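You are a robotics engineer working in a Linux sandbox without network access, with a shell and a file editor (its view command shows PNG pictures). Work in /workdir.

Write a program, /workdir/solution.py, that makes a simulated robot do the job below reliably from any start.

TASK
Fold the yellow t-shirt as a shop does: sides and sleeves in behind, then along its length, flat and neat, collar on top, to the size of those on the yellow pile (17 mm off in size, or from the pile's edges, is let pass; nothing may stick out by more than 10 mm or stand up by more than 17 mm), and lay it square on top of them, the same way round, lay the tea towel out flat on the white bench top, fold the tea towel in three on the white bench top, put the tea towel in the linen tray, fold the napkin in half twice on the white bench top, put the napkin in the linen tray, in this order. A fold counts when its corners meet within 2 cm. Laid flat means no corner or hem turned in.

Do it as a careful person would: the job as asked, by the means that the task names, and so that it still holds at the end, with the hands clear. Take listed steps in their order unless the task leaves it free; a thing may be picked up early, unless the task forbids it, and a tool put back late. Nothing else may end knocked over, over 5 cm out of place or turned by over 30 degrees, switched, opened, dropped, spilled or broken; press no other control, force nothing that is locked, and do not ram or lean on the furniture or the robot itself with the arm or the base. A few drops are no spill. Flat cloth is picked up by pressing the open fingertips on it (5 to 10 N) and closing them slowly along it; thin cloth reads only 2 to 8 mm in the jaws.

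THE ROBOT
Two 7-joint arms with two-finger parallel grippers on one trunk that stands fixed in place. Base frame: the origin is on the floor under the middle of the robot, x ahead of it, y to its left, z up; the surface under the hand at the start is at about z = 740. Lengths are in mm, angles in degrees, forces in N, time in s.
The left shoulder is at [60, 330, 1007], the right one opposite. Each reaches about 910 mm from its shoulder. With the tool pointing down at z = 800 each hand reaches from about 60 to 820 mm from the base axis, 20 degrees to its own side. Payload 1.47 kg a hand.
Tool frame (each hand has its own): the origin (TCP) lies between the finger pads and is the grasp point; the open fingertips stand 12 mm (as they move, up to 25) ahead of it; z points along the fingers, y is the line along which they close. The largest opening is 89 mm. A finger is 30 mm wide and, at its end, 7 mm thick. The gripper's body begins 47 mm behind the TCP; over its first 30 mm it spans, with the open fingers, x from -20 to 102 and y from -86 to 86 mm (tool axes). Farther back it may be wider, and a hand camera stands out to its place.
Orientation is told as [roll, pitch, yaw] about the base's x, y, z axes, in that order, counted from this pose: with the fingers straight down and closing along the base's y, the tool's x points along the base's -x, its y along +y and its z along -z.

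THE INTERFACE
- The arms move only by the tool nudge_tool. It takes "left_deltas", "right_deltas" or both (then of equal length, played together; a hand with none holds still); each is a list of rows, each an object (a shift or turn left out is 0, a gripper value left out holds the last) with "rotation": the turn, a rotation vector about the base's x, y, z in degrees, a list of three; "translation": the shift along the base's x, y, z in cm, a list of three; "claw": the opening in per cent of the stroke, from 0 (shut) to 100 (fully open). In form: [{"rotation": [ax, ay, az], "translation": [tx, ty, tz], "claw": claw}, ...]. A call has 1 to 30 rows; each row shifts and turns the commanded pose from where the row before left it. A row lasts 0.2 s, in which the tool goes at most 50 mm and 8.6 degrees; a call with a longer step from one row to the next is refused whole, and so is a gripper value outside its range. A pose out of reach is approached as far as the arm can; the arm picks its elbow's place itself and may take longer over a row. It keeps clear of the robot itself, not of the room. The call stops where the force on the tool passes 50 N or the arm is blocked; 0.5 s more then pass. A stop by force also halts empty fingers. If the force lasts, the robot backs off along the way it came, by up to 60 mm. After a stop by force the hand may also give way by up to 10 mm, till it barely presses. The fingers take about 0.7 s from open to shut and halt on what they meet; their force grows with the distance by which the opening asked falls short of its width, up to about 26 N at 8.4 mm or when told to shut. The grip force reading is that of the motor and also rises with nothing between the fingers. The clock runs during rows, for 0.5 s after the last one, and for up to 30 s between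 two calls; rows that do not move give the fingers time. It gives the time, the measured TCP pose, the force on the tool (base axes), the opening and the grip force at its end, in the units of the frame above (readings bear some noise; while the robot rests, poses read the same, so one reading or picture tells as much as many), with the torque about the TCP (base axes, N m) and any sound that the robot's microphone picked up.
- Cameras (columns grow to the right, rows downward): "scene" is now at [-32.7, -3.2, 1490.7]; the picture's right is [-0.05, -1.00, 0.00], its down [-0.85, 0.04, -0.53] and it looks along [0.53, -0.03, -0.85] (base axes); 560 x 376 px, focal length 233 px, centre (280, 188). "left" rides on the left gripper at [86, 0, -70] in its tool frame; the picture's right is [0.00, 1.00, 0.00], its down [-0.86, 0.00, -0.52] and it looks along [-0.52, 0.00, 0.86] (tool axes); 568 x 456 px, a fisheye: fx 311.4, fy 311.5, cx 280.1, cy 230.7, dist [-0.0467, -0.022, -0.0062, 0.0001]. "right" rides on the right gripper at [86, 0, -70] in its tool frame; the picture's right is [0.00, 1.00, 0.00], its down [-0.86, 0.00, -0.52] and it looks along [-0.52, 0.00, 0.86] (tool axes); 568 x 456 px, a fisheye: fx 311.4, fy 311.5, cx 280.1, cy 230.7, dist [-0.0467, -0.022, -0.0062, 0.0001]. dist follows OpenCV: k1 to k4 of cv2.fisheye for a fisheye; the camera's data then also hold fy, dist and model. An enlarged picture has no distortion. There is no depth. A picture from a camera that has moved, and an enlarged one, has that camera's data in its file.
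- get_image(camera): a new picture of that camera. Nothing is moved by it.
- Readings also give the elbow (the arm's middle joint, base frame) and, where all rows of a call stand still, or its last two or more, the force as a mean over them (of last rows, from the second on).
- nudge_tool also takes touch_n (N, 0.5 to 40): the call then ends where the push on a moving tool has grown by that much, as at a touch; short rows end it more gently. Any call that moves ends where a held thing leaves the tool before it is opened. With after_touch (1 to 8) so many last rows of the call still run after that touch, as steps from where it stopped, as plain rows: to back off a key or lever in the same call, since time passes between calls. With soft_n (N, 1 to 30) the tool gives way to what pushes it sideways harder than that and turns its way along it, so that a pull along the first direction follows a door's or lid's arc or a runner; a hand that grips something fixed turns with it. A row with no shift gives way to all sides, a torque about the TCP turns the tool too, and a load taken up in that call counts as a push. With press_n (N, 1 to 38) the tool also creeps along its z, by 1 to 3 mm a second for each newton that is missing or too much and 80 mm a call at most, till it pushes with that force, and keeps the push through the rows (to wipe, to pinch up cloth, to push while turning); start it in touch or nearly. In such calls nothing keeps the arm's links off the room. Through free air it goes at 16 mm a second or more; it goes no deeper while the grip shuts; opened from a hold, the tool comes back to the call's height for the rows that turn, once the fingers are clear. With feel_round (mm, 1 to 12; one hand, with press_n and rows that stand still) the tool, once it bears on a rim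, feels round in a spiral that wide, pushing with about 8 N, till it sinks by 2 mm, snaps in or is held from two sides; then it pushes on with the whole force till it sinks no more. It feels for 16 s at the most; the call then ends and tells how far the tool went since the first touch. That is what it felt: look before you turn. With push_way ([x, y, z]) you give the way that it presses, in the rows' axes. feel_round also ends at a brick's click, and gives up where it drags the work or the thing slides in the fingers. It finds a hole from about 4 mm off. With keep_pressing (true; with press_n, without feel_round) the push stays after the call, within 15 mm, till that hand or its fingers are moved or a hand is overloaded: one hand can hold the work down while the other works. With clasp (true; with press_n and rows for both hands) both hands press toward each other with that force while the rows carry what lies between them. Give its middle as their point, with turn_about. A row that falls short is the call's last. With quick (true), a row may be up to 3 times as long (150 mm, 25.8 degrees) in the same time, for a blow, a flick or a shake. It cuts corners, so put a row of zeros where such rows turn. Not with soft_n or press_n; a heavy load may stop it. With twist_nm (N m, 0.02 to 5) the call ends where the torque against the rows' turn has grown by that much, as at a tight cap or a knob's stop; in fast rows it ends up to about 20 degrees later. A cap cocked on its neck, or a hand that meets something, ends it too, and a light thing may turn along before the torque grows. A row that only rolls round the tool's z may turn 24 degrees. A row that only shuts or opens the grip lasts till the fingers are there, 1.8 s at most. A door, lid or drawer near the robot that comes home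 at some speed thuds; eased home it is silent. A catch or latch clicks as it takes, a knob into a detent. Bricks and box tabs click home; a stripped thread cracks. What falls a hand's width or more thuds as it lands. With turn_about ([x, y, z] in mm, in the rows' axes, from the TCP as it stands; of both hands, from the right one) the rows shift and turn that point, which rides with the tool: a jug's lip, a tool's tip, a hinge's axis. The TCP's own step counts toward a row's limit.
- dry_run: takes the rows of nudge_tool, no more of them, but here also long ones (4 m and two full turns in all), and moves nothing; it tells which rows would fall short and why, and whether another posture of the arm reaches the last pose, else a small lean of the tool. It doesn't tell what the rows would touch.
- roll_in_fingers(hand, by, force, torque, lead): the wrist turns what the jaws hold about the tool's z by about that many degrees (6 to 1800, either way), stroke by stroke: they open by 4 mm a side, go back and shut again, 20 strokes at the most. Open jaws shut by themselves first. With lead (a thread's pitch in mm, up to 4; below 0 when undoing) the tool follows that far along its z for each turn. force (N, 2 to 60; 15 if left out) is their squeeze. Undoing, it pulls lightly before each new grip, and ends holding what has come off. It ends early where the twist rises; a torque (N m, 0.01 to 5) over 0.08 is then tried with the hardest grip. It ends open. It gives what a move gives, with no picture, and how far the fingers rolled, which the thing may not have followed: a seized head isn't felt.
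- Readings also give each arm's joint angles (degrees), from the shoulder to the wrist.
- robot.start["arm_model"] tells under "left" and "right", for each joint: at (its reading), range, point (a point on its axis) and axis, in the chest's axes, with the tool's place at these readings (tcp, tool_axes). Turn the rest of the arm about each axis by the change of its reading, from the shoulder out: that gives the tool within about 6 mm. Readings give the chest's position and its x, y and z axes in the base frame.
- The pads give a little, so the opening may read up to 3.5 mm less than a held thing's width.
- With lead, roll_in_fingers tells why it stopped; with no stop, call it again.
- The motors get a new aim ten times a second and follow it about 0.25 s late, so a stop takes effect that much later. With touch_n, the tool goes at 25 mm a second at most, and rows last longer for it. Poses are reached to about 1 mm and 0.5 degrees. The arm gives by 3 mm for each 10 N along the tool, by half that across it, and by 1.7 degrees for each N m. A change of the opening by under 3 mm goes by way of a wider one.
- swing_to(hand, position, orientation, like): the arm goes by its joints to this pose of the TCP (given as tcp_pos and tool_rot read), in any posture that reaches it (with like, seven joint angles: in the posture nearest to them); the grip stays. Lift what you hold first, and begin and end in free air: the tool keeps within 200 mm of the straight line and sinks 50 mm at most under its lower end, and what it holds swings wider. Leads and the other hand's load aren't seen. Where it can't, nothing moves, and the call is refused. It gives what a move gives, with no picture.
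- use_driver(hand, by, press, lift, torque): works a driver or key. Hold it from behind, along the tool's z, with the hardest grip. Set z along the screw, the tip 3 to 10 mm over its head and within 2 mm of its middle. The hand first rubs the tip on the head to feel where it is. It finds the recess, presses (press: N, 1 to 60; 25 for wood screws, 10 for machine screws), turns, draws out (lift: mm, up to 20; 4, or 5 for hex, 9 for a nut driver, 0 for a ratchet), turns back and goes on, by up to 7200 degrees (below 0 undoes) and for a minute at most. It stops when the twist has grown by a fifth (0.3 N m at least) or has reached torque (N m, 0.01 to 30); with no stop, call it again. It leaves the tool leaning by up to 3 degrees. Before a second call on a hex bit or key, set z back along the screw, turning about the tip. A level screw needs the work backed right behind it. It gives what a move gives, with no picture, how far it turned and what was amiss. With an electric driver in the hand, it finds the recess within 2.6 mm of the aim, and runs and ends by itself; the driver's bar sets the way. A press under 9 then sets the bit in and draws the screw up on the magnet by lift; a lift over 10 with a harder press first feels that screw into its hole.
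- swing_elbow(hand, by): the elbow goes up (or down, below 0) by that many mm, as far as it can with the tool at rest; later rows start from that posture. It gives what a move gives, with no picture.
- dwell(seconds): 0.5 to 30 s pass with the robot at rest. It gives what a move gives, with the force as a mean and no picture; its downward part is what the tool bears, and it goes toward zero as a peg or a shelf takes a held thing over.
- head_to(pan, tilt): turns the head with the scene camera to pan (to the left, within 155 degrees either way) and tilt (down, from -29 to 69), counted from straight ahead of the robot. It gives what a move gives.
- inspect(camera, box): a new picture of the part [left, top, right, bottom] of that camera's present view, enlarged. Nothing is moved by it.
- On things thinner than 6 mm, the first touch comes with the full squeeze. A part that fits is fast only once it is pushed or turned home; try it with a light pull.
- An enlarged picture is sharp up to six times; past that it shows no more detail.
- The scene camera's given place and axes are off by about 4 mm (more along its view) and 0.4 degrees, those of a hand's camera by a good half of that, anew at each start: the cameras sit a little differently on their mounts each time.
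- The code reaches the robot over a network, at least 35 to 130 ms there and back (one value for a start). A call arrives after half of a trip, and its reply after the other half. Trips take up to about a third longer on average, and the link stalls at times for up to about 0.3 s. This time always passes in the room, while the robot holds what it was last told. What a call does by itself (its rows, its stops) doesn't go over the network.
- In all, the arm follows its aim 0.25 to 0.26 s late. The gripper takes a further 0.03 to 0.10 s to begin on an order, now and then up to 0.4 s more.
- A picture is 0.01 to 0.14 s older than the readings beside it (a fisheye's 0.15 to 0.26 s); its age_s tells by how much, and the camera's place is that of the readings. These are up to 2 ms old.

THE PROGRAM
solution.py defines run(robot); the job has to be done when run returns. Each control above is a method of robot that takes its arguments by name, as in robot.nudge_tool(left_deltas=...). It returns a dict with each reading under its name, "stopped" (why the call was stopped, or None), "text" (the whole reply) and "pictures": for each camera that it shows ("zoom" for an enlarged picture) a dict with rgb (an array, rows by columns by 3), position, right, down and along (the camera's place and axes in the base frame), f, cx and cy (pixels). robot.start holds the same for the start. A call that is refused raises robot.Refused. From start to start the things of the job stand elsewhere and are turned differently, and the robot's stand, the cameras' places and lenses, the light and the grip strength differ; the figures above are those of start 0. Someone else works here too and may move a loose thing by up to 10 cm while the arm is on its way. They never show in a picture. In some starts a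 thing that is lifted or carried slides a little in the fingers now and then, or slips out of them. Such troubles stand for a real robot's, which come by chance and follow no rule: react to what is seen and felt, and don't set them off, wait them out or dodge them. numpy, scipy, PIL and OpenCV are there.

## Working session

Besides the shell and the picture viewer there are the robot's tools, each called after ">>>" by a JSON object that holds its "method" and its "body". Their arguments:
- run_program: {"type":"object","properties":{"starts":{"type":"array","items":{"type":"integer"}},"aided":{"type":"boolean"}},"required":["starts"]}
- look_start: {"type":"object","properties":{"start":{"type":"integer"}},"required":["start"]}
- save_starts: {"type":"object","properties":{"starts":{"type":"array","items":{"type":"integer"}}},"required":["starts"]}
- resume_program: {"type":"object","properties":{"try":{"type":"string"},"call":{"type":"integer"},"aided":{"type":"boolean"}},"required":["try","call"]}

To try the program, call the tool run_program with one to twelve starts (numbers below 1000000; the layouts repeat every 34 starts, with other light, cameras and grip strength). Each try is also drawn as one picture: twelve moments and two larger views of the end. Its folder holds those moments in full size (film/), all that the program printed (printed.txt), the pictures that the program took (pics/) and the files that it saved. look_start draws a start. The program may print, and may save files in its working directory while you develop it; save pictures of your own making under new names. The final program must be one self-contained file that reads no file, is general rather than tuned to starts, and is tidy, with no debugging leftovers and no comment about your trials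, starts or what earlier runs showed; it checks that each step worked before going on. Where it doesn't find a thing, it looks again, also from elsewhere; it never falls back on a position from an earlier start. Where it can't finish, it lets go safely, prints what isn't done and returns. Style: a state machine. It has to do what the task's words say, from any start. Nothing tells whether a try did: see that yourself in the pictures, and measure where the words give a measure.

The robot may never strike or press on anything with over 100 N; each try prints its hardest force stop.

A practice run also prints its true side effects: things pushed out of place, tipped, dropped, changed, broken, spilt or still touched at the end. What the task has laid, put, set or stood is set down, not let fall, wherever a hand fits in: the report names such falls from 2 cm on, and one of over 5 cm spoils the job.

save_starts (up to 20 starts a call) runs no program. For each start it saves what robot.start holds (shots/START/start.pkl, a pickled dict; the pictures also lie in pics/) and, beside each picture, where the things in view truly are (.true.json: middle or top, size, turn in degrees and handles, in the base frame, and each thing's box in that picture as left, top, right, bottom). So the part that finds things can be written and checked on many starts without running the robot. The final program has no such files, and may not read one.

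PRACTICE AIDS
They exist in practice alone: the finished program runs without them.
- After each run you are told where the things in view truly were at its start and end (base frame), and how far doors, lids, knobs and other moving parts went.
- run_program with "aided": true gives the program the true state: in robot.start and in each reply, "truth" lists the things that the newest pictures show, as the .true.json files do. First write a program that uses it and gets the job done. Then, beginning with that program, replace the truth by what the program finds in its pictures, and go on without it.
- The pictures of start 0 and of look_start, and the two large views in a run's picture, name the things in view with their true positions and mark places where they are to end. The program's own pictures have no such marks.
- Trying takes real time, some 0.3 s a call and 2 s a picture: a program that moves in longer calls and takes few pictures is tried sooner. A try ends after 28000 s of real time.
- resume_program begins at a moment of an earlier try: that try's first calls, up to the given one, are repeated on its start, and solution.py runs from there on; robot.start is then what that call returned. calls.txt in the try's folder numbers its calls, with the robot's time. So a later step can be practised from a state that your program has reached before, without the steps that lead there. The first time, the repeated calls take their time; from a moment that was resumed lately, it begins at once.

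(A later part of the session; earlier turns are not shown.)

View /workdir/view/b.png

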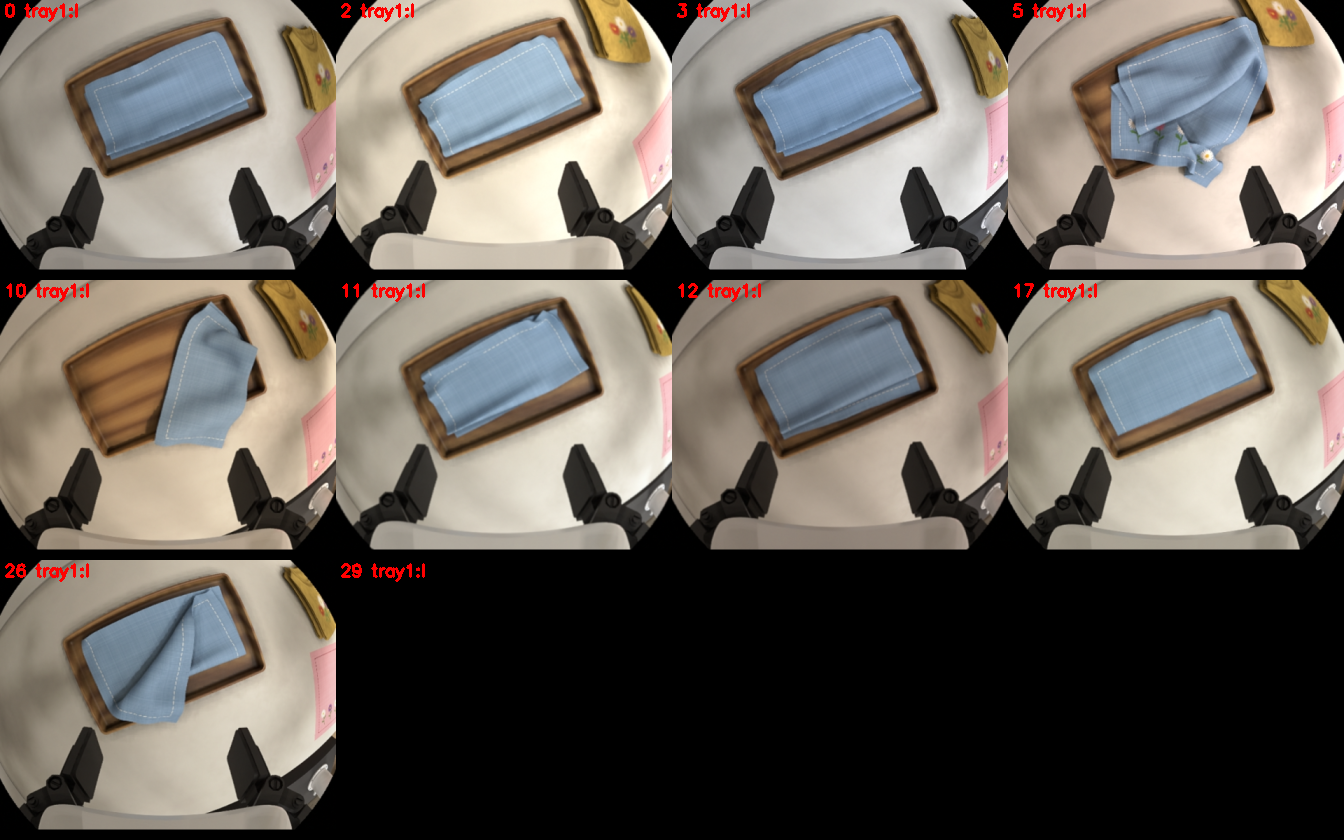

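```bash
cd /workdir; ls; ls src dev; wc -l src/*; cat src/a_core.py
```

```text
__pycache__
dev
keep
pics
runs
shots
solution.py
src
start0
view
dev:
b.sh
e1.py
e10.py
e11.py
e12.py
e13.py
e14.py
e15.py
e2.py
e3.py
e4.py
e5.py
e6.py
e7.py
e8.py
e9.py
hook.py
k.py
kin.py
lay.py
lib0.py
lib1.py
lib2.py
lib3.py
log.sh
mk.sh
mock.py
mont.py
n1.py
names.py
old_d_shirt_tow.py
post.sh
s1.py
s2.py
s3.py
s4.py
s5.py
t1.py
t2.py
t3.py
t4.py
t5.py
t6.py
t7.py
truth34.pkl
v.py
var.py
vw.py
w.py

src:
a_core.py
b_vision.py
c_cloth.py
d_shirt.py
e_linen.py
  186 src/a_core.py
  278 src/b_vision.py
  118 src/c_cloth.py
  224 src/d_shirt.py
  214 src/e_linen.py
 1020 total
"""Fold the t-shirt onto its pile, then fold the tea towel and the napkin into the linen tray.

Lengths are in mm and angles in degrees, in the base frame; heights count from the bench top.
A cloth is folded by pinching up a ridge along the fold line, lifting it and laying it over.
"""
import math

import cv2
import numpy as np
from scipy.optimize import least_squares
from scipy.spatial.transform import Rotation

HANDS = ("left", "right")
SIDE = {"left": 1, "right": -1}
SHOULDER = {hand: np.array([60.0, 330.0 * SIDE[hand], 1007.0]) for hand in HANDS}
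WRIST_REACH = 628.0
STROKE = 89.0
BENCH_Z = 740.0
HELD = 0.6                                  # the jaws read more than this with cloth in them
STILL = {"translation": [0, 0, 0]}


class Failed(Exception):
    """A step did not work; the text tells what is amiss."""


class Halted(Exception):
    """The robot takes no more orders."""


# ---------------------------------------------------------------- geometry

def unit(degrees):
    return np.array([math.cos(math.radians(degrees)), math.sin(math.radians(degrees))])


def bearing(vector):
    return math.degrees(math.atan2(vector[1], vector[0]))


def length(vector):
    return float(np.linalg.norm(vector))


def nearest(angle, to=0.0, period=360.0):
    """The angle, shifted by whole periods to lie nearest to another."""
    return to + (angle - to + period / 2) % period - period / 2


def orient(heading, tilt=0.0, roll=0.0):
    """Tool axes. The heading is the camera's side; the fingers close square to it.

    A tilt points the fingers toward the heading, a roll to its left.
    """
    return Rotation.from_euler("yxz", [-tilt, roll, heading], degrees=True).as_matrix() @ np.diag([1.0, -1.0, -1.0])


def tip_ahead(opening):
    return float(np.interp(opening, [0, 20, 35, 53, 70, 89], [25, 24.8, 23.8, 21.5, 17.8, 12]))


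def wrist_distance(hand, position, axes):
    flange = position - axes[:, 2] * 247
    aside = SHOULDER[hand] - flange
    aside -= axes[:, 2] * (aside @ axes[:, 2])
    return length(flange + aside / length(aside) * 76 - SHOULDER[hand])


def within_reach(hand, xy, axes, place):
    """The pose place(axes), with the fingers leaning away from the shoulder as far as the reach needs."""
    hinge = np.r_[unit(bearing(np.asarray(xy) - SHOULDER[hand][:2]) - 90), 0]
    for lean in range(0, 58, 2):
        leaning = Rotation.from_rotvec(hinge * lean, degrees=True).as_matrix() @ axes
        position = place(leaning)
        if wrist_distance(hand, position, leaning) <= WRIST_REACH:
            break
    return position, leaning


def pose(hand, xy, height, heading, tilt=0.0, roll=0.0, opening=3.0):
    """The pose with the fingertips over xy and their lowest corner at that height."""
    def place(axes):
        corner = 15 * abs(axes[2, 0]) + (opening / 2 + 7) * abs(axes[2, 1])
        return np.array([xy[0], xy[1], BENCH_Z + height + corner]) - axes[:, 2] * tip_ahead(opening)
    return within_reach(hand, xy, orient(heading, tilt, roll), place)


def viewpoint(hand, xy, height, heading, distance):
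    """The pose from which the hand's camera sees a point clear of the fingers."""
    sight = np.array([-math.sin(math.radians(18)), 0, math.cos(math.radians(18))])
    def place(axes):
        return np.array([xy[0], xy[1], BENCH_Z + height]) - axes @ (sight * distance + [86, 0, -70])
    return within_reach(hand, xy, orient(heading, 18), place)


def roll_pitch_yaw(axes):
    return Rotation.from_matrix(axes @ orient(180)).as_euler("xyz", degrees=True)


# ---------------------------------------------------------------- arms

class Arms:
    """Moves the two arms and keeps their latest readings."""

    def __init__(self, robot):
        self.robot = robot
        self.readings = dict(robot.start)

    def call(self, name, **arguments):
        reply = getattr(self.robot, name)(**arguments)
        self.readings.update(reply)
        if "cannot go on" in (reply.get("stopped") or ""):
            raise Halted(reply["stopped"])
        return reply

    def position(self, hand):
        return np.array(self.readings[hand + "_tcp_pos"], float)

    def axes(self, hand):
        return Rotation.from_euler("xyz", self.readings[hand + "_tool_rot"], degrees=True).as_matrix() @ orient(180)

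    def opening(self, hand):
        return self.readings[hand + "_gripper_width"]

    def tip(self, hand):
        return self.position(hand) + self.axes(hand)[:, 2] * tip_ahead(self.opening(hand))

    def play(self, rows, **options):
        """Plays each hand's rows; returns why they were stopped, or None."""
        for first in range(0, len(next(iter(rows.values()))), 30):
            part = {hand + "_deltas": own[first:first + 30] for hand, own in rows.items()}
            stopped = self.call("nudge_tool", **part, **options)["stopped"]
            if stopped:
                return stopped
        return None

    def move(self, steps, speed=200, turn=40, rest=0, **options):
        """Goes through steps, each {hand: (position, axes[, opening])}; None keeps a value."""
        now = {hand: (self.position(hand), self.axes(hand)) for hand in steps[0]}
        rows = {hand: [] for hand in now}
        for step in steps:
            legs, count = {}, 1
            for hand, goal in step.items():
                position, axes, opening = (tuple(goal) + (None, None))[:3]
                position = now[hand][0] if position is None else np.asarray(position, float)
                axes = now[hand][1] if axes is None else axes
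                shift = position - now[hand][0]
                spin = Rotation.from_matrix(axes @ now[hand][1].T).as_rotvec(degrees=True)
                count = max(count, math.ceil(length(shift) / speed / 0.2), math.ceil(length(spin) / turn / 0.2))
                legs[hand], now[hand] = (shift, spin, opening), (position, axes)
            for hand, (shift, spin, opening) in legs.items():
                row = {"translation": (shift / count / 10).tolist(), "rotation": (spin / count).tolist()}
                if opening is not None:
                    row["claw"] = claw(opening)
                rows[hand] += [row] * count
        return self.play({hand: own + [STILL] * rest for hand, own in rows.items()}, **options)

    def shift(self, hands, *offsets, **options):
        """Goes through offsets from the present positions; their y counts outward on each side."""
        return self.move([{hand: (self.position(hand) + np.multiply(offset, [1, SIDE[hand], 1]),) for hand in hands}
                          for offset in offsets], **options)

    def open(self, hands, opening):
        self.move([{hand: (None, None, opening) for hand in hands}], rest=1)

    def swing(self, hand, goal):
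        """Goes through free air to a pose, with the elbow up."""
        position, axes = goal[:2]
        angles = roll_pitch_yaw(axes)
        wrist = bearing(position - axes[:, 2] * 150 - SHOULDER[hand])
        like = [-SIDE[hand] * wrist, 20, 0, 100, 0, 60, (SIDE[hand] * (angles[2] - wrist)) % 360 - 180]
        self.call("swing_to", hand=hand, position=np.asarray(position, float).tolist(), orientation=angles.tolist(),
                  like=[float(angle) for angle in like])

    def stow(self, hands=HANDS):
        """Takes the hands out of the scene camera's way."""
        for hand in hands:
            goal = np.array([470.0, 500.0 * SIDE[hand], 1030.0])
            if length(self.position(hand) - goal) > 10:
                self.swing(hand, (goal, orient(0)))


def claw(opening):
    return float(np.clip(opening / STROKE * 100, 0, 100))
```

```bash
cd /workdir; cat src/b_vision.py src/c_cloth.py
```

```text
# ---------------------------------------------------------------- pictures

# Hue range (degrees) and least saturation in the plane of log(red/green) and log(green/blue).
COLOURS = {
    "yellow": (62, 100, 0.25),
    "wood": (33, 62, 0.2),
    "pink": (-50, 15, 0.11),
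    "blue": (-165, -105, 0.15),
    "red": (-5, 35, 0.5),
    "purple": (-110, -45, 0.25),
}


class Picture:
    """A camera picture that knows where its pixels lie in the room."""

    def __init__(self, data, error=np.zeros(6)):
        self.data = data
        self.rgb = np.asarray(data["rgb"])
        self.position = np.asarray(data["position"], float) + error[:3]
        self.axes = Rotation.from_rotvec(error[3:], degrees=True).as_matrix() @ np.column_stack(
            [data["right"], data["down"], data["along"]])
        self.focal = np.array([data["f"], data.get("fy", data["f"])])
        self.centre = np.array([data["cx"], data["cy"]]) - 0.5
        self.angles = np.linspace(0, 1.15, 200)
        self.radii = np.tan(self.angles)
        if data.get("model") == "fisheye":
            self.radii = self.angles * np.polyval([*data["dist"][::-1], 1], self.angles ** 2)

    def pixels(self, xy, height=0.0):
        xy = np.asarray(xy, float)
        sight = (np.concatenate([xy, np.full_like(xy[..., :1], BENCH_Z + height)], -1) - self.position) @ self.axes
        aside = np.linalg.norm(sight[..., :2], axis=-1, keepdims=True) + 1e-9
        radius = np.interp(np.arctan2(aside, sight[..., 2:]), self.angles, self.radii)
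        return self.centre + self.focal * sight[..., :2] / aside * radius

    def places(self, pixels, height=0.0):
        """Where the rays through pixels meet the level plane at that height."""
        flat = (np.asarray(pixels, float) - self.centre) / self.focal
        radius = np.linalg.norm(flat, axis=-1, keepdims=True) + 1e-9
        angle = np.interp(radius, self.radii, self.angles)
        rays = np.concatenate([flat / radius * np.sin(angle), np.cos(angle)], -1) @ self.axes.T
        return self.position[:2] + rays[..., :2] * (BENCH_Z + height - self.position[2]) / np.minimum(rays[..., 2:], -0.05)

    def hide(self, box):
        """Blacks out a patch of the bench."""
        self.rgb = cv2.fillPoly(self.rgb.copy(), [self.pixels(box.rim()).round().astype(np.int32)], (0, 0, 0))

    def mask(self, colour):
        level = np.log(cv2.GaussianBlur(self.rgb.astype(np.float32), (0, 0), 0.8) + 8)
        tint = level[..., :2] - level[..., 1:]
        white = (np.abs(tint).max(2) < 0.3) & (self.rgb.max(2) < 250) & (self.rgb.min(2) > 70)
        if white.any():
            tint -= np.median(tint[white], axis=0)
        low, high, saturation = COLOURS[colour]
        hue = np.degrees(np.arctan2(tint[..., 1], tint[..., 0]))
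        found = (hue > low) & (hue < high) & (np.linalg.norm(tint, axis=2) > saturation) & (self.rgb.max(2) > 30)
        found = cv2.medianBlur(found.astype(np.uint8), 3)
        return cv2.morphologyEx(found, cv2.MORPH_CLOSE, np.ones((5, 5), np.uint8)) if self.focal[0] > 400 else found

    def outlines(self, colour, height=0.0, least=5000.0):
        """The outlines of that colour (or of several, as "wood blue") over the bench, the largest first."""
        masks = [self.mask(part) for part in colour.split()]
        mask = masks[0] if len(masks) == 1 else cv2.morphologyEx(np.max(masks, axis=0), cv2.MORPH_CLOSE, np.ones((9, 9), np.uint8))
        contours, _ = cv2.findContours(mask, cv2.RETR_EXTERNAL, cv2.CHAIN_APPROX_NONE)
        shapes = [Outline(self.places(contour[:, 0], height)) for contour in contours if len(contour) > 20]
        shapes = [shape for shape in shapes if shape.area > least and 150 < shape.middle[0] < 1100 and abs(shape.middle[1]) < 850]
        return sorted(shapes, key=lambda shape: -shape.area)


class Outline:
    """A closed outline on a level plane."""

    def __init__(self, points):
        self.points = np.asarray(points, np.float32)
        moments = cv2.moments(self.points)
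        self.area = moments["m00"]
        self.middle = np.array([moments["m10"], moments["m01"]]) / max(self.area, 1e-6)

    def outside(self, points):
        """How far the points lie outside it."""
        return -np.array([cv2.pointPolygonTest(self.points, (float(x), float(y)), True) for x, y in points])

    def extreme(self, direction):
        """Its farthest point that way."""
        return self.points[np.argmax(self.points @ unit(direction))].astype(float)

    def box(self, near=0.0):
        """The least rectangle round it, described along its axis that is nearest to a direction."""
        direction = nearest(cv2.minAreaRect(self.points)[2], near, 90)
        return self.extent(direction)

    def extent(self, direction):
        axes = np.column_stack([unit(direction), unit(direction + 90)])
        local = self.points @ axes
        return Box(axes @ (local.min(0) + local.max(0)) / 2, direction, *np.ptp(local, axis=0))

    def edge(self, box, margin=20.0):
        """The box turned and shifted so that its near end lies along the outline's straight edge there."""
        for _ in range(3):
            local = box.local(self.points)
            own = local[(np.abs(local[:, 0] + box.long / 2) < margin) & (np.abs(local[:, 1]) < 0.4 * box.wide)]
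            if len(own) < 10:
                break
            dx, dy, x, y = cv2.fitLine(own[:, ::-1].astype(np.float32), cv2.DIST_HUBER, 1.5, 0.01, 0.01).ravel()
            end, direction = box.at(y - x * dy / dx), box.direction - math.degrees(math.atan(dy / dx))
            box = Box(end + unit(direction) * box.long / 2, direction, box.long, box.wide)
        return box

    def span(self, box, start, stop):
        """The mean offsets of its right and left edge from the box's axis, over a stretch along it."""
        local = box.local(self.points)
        local = local[(local[:, 0] > start) & (local[:, 0] < stop)]
        middle = (local[:, 1].min() + local[:, 1].max()) / 2
        return float(np.median(local[local[:, 1] < middle, 1])), float(np.median(local[local[:, 1] > middle, 1]))

    def sides(self, box, margin=25.0):
        """The rectangle of straight lines fitted to the sides that lie near those of a box."""
        for _ in range(3):
            local, slopes, weights, offsets = box.local(self.points), [], [], []
            for axis, sign in ((0, -1), (0, 1), (1, -1), (1, 1)):
                half = np.array([box.long, box.wide]) / 2
                own = local[(np.abs(local[:, axis] - sign * half[axis]) < margin) & (np.abs(local[:, 1 - axis]) < 0.8 * half[1 - axis])]
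                if len(own) < 10:
                    return box
                dx, dy, x, y = cv2.fitLine(own[:, [1 - axis, axis]].astype(np.float32), cv2.DIST_HUBER, 1.5, 0.01, 0.01).ravel()
                slopes.append(math.degrees(math.atan(dy / dx)) * (1 if axis else -1))
                weights.append(half[1 - axis] ** 2)
                offsets.append(y - x * dy / dx)
            box = Box(box.at(sum(offsets[:2]) / 2, sum(offsets[2:]) / 2), box.direction + np.average(slopes, weights=weights),
                      offsets[1] - offsets[0], offsets[3] - offsets[2])
        return box


class Box:
    """A rectangle: long along its direction, wide across it."""

    def __init__(self, middle, direction, long, wide):
        self.middle, self.direction, self.long, self.wide = np.asarray(middle, float), float(direction), float(long), float(wide)

    def at(self, along, left=0.0):
        return self.middle + unit(self.direction) * along + unit(self.direction + 90) * left

    def local(self, points):
        return (np.asarray(points) - self.middle) @ np.column_stack([unit(self.direction), unit(self.direction + 90)])

    def corners(self):
        """Near left, near right, far right, far left."""
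        return np.array([self.at(along * self.long / 2, left * self.wide / 2) for along, left in ((-1, 1), (-1, -1), (1, -1), (1, 1))])

    def moved(self, middle, direction=None):
        return Box(middle, self.direction if direction is None else direction, self.long, self.wide)

    def grown(self, margin):
        return Box(self.middle, self.direction, self.long + 2 * margin, self.wide + 2 * margin)

    def toward(self, other, share):
        return self.moved(self.middle + (other.middle - self.middle) * share, self.direction + (other.direction - self.direction) * share)

    def rim(self, step=12.0):
        corners = self.corners()
        return np.concatenate([np.linspace(start, stop, math.ceil(length(stop - start) / step), endpoint=False)
                               for start, stop in zip(corners, np.roll(corners, -1, axis=0))])

    def turned(self, quarters):
        size = (self.wide, self.long) if quarters % 2 else (self.long, self.wide)
        return Box(self.middle, nearest(self.direction + 90 * quarters), *size)


def scene_error(pairs):
    """The scene camera's shift and turn that make its outlines agree with those of the hand cameras.

    Each pair is (scene picture, its outline, the hand cameras' outlines of the same flat thing).
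    """
    samples = [(picture, picture.pixels(outline.points[::max(1, len(outline.points) // 80)]), others)
               for picture, outline, others in pairs]
    steps = np.diag([0.5, 0.5, 0.5, 0.03, 0.03, 0.03])

    def misfit(error, limit):
        gaps = [np.mean([other.outside(Picture(picture.data, error).places(pixels)) for other in others], axis=0)
                for picture, pixels, others in samples]
        return np.r_[np.tanh(np.concatenate(gaps) / limit) * limit / 4, error / [4, 4, 6, 0.4, 0.4, 0.4]]

    def slopes(error, limit):
        here = misfit(error, limit)
        return np.column_stack([(misfit(error + step, limit) - here) / step.sum() for step in steps])

    error = np.zeros(6)
    for limit in (18, 3):
        error = least_squares(misfit, error + 0.01, slopes, x_scale=steps.sum(0) * 3, max_nfev=8, args=(limit,)).x
    return error


class Eyes:
    """Takes pictures and finds things in them."""

    def __init__(self, arms):
        self.arms = arms
        self.error = np.zeros(6)
        self.last = None

    def take(self, camera="scene"):
        data = self.arms.call("get_image", camera=camera)["pictures"][camera]
        self.last = Picture(data, self.error) if camera == "scene" else Picture(data)
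        return self.last

    def enlarge(self, picture, points, height, camera="scene"):
        """A new picture of the part of a view that holds these points."""
        pixels = picture.pixels(points, height)
        size = picture.rgb.shape[1::-1]
        low, high = np.clip(pixels.min(0), 0, np.subtract(size, 20)), np.clip(pixels.max(0), 20, size)
        data = self.arms.call("inspect", camera=camera, box=[int(edge) for edge in (*low, *high)])["pictures"]["zoom"]
        self.last = Picture(data, self.error) if camera == "scene" else Picture(data)
        return self.last

    def from_above(self, hand, xy, height, distance, heading=None):
        heading = bearing(xy - SHOULDER[hand][:2]) if heading is None else heading
        self.arms.swing(hand, viewpoint(hand, xy, height, heading, distance))
        if self.arms.opening(hand) < 80:
            self.arms.open([hand], STROKE)
        return self.take(hand)

    def scan(self, colour, height=0.0, near=None):
        """The scene camera's outline of the largest thing of that colour, or of the one nearest to a place."""
        scene = self.take()
        rough = choose(scene.outlines(colour, height), near)
        if rough is None:
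            return None
        return choose(self.enlarge(scene, rough.extent(0).grown(25).corners(), height).outlines(colour, height), rough.middle)

    def find(self, name, colour, height=0.0, near=None):
        """As scan, but with the hands out of the way, and with their cameras if need be."""
        self.arms.stow()
        outline = self.scan(colour, height, near)
        if outline is not None:
            return outline
        for hand, xy in (("left", (480, 0)), ("left", (600, 450)), ("right", (550, -400))):
            rough = choose(self.from_above(hand, np.array(xy), height, 450).outlines(colour, height), near)
            if rough is not None:
                rough = choose(self.from_above(hand, rough.middle, height, 450).outlines(colour, height), rough.middle)
            self.arms.stow()
            if rough is not None:
                return rough
        raise Failed(f"the {name} is not in sight")

    def calibrate(self):
        """Corrects the scene camera by what the hand cameras see of the flat shirt and napkin."""
        pairs = []
        for name, colour, hand, headings, distance in (("t-shirt", "yellow", "left", (70, -110), 480),
                                                       ("napkin", "pink", "right", (90, -90), 400)):
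            outline = self.find(name, colour)
            picture = self.last
            others = [choose(self.from_above(hand, outline.middle, 0, distance, heading).outlines(colour), outline.middle)
                      for heading in headings]
            others = [other for other in others if other is not None and length(other.middle - outline.middle) < 40]
            if others and picture.position[2] > 1400:
                pairs.append((picture, outline, others))
        if pairs:
            self.error = scene_error(pairs)

    def front_edge(self):
        """The x at which the bench top begins."""
        self.arms.stow()
        scene = self.take()
        xs = np.arange(430.0, 100.0, -2)
        pixels = scene.pixels(np.stack(np.meshgrid(xs, np.linspace(-90, 90, 13)), -1)).astype(np.float32)
        red = np.median(cv2.remap(scene.rgb[..., 0], pixels[..., 0], pixels[..., 1], cv2.INTER_LINEAR), axis=0)
        return float(xs[np.argmax(red < 0.6 * np.median(red[:50]))] + 5)


def choose(outlines, near=None):
    """The first outline, or the one nearest to a place."""
    if near is not None:
        outlines = sorted((outline for outline in outlines if length(outline.middle - near) < 250),
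                          key=lambda outline: length(outline.middle - near))
    return outlines[0] if outlines else None


# ---------------------------------------------------------------- handling cloth

PINCH_FORCE = 6.5


def pinch(arms, grips, opening, thickness=1.0, clear=3.0, tries=3, least=HELD, help_up=0.0, pace=9.0, drop=0.0):
    """Pinches up cloth with each hand of grips = {hand: (xy, heading, tilt[, side])}; tells whether all hold enough.

    The jaws close by pace a row. At the edge of a stack, the finger on that side (1 is the right) stays
    lower by drop. Where only one hand holds, it rises by help_up, so that the other finds a wrinkle to take.
    """
    def at(hand, height, width):
        xy, heading, tilt, side = (*grips[hand], 0)[:4]
        return pose(hand, xy, height, heading, tilt, side * math.degrees(math.asin(drop / max(width + 7, 20))), opening)

    def above(height):
        return {hand: (*at(hand, height, opening), opening) for hand in grips}

    def closing(hand):
        widths = np.linspace(opening, 5 + 0.6 * thickness, max(1, round((opening - 4) / pace)) + 1)
        poses = [at(hand, 0, width) for width in widths]
        return [{"translation": [*(after[0] - before[0])[:2] / 10, -0.01], "claw": claw(width),
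                 "rotation": Rotation.from_matrix(after[1] @ before[1].T).as_rotvec(degrees=True).tolist()}
                for before, after, width in zip(poses, poses[1:], widths[1:])]

    for hand, goal in above(70).items():
        arms.swing(hand, goal)
    for attempt in range(tries):
        arms.move([above(35 if attempt else 70)], rest=2)
        arms.move([above(thickness + clear)], speed=130, rest=2)
        arms.play({hand: [STILL] * (6 + int(clear // 3)) + closing(hand) + [{"translation": [0, 0, -0.01]}] for hand in grips},
                  press_n=PINCH_FORCE)
        arms.play({hand: [STILL, {"claw": 0}, STILL] for hand in grips}, press_n=2.5)
        holding = [hand for hand in grips if arms.opening(hand) >= least]
        grips = {hand: grip for hand, grip in grips.items() if hand not in holding}
        if not grips:
            return True
        arms.move([{hand: (arms.position(hand) + [0, 0, 6], None, 22) for hand in grips}], rest=1)
        if holding and help_up and attempt < tries - 1:
            arms.shift(holding, (0, 0, help_up), speed=100)
            help_up = 0
    return False


def rub(arms, hand, route, height, force, heading=None, speed=60):
    """Slides a thing through a route of (place, direction), with the open fingertips pressed on it."""
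    far, facing = max(route, key=lambda step: length(step[0] - SHOULDER[hand][:2]))
    heading = bearing(far - SHOULDER[hand][:2]) if heading is None else facing + heading
    axes = pose(hand, far, height + 30, heading, opening=STROKE)[1]

    def at(xy, direction, z):
        turned = Rotation.from_euler("z", direction - facing, degrees=True).as_matrix() @ axes
        return np.array([xy[0], xy[1], z]) - turned[:, 2] * tip_ahead(STROKE), turned, STROKE

    arms.swing(hand, at(*route[0], BENCH_Z + height + 70))
    arms.move([{hand: at(*route[0], BENCH_Z + height + 8 + 15 * abs(axes[2, 0]))}], rest=2)
    arms.shift([hand], (0, 0, -height - 20), touch_n=min(force, 3.0))
    if force > 3:
        arms.play({hand: [STILL] * 5}, press_n=force, push_way=[0, 0, -1])
    z = arms.tip(hand)[2]
    arms.move([{hand: at(*step, z)[:2]} for step in route[1:]], speed=speed, turn=15, press_n=force, push_way=[0, 0, -1])
    arms.shift([hand], (0, 0, 70), speed=150)


def withdraw(arms, hands=HANDS, apart=70):
    arms.shift(hands, (0, apart, 60), speed=240)
    arms.stow(hands)


class Ridge:
    """A line of cloth, pinched up by one hand or two, that is to be laid over in some direction.

    Each hand has (its place to the left of the ridge's middle, its heading from that direction, its tilt).
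    """

    def __init__(self, arms, **hands):
        self.arms, self.hands = arms, hands

    def poses(self, middle, direction, height, roll=0.0, opening=3.0):
        """A roll leans the hands forward, so that the fingers trail."""
        return {hand: pose(hand, middle + unit(direction + 90) * left, height, direction + heading, tilt,
                           roll * np.sign(heading), opening) for hand, (left, heading, tilt) in self.hands.items()}

    def pinch(self, middle, direction, opening, **options):
        return pinch(self.arms, {hand: (middle + unit(direction + 90) * left, direction + heading, tilt, np.sign(heading))
                                 for hand, (left, heading, tilt) in self.hands.items()}, opening, **options)

    def held(self):
        return all(self.arms.opening(hand) >= HELD for hand in self.hands)

    def tauten(self, middle, direction, height, most, force):
        """Draws the hands apart, each by that much at most, till the cloth pulls with that force."""
        self.hands = {hand: (left + np.sign(left) * most, *rest) for hand, (left, *rest) in self.hands.items()}
        self.carry([(middle, direction, height)], touch_n=force)
        self.hands = {hand: ((self.arms.tip(hand)[:2] - middle) @ unit(direction + 90) - np.sign(left) * 4, *rest)
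                      for hand, (left, *rest) in self.hands.items()}

    def carry(self, steps, **options):
        """Goes through steps of (middle, direction, height[, roll])."""
        return self.arms.move([self.poses(*step) for step in steps], **options)

    def sweep(self, origin, direction, steps, **options):
        """Goes through steps of (distance from the origin, height[, roll])."""
        return self.carry([(origin + unit(direction) * ahead, direction, *rest) for ahead, *rest in steps], **options)

    def lay(self, end, direction, hang, height, roll, floor=0.0, drag=30.0, speed=130):
        """Lays the hanging cloth out so that it trails behind the ridge, which comes to rest at the end."""
        start = -hang - drag
        self.sweep(end, direction, [(start - 10, floor + hang + 30, roll)], speed=150)
        self.sweep(end, direction, [(start + 15, floor + hang - 15, roll), (22 - hang, floor + hang - 22, roll),
                                    (-45, max(height, floor + 45), roll), (0, height, roll)], speed=speed)

    def release(self, end, direction, height, roll, opening=24.0, ahead=25.0):
        poses = self.poses(end, direction, height, roll, opening)
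        self.arms.move([{hand: (*goal, opening) for hand, goal in poses.items()}], rest=2)
        self.sweep(end, direction, [(ahead, height + 20, roll, opening), (1.3 * ahead, height + 90, roll / 2, opening)], speed=180)
```

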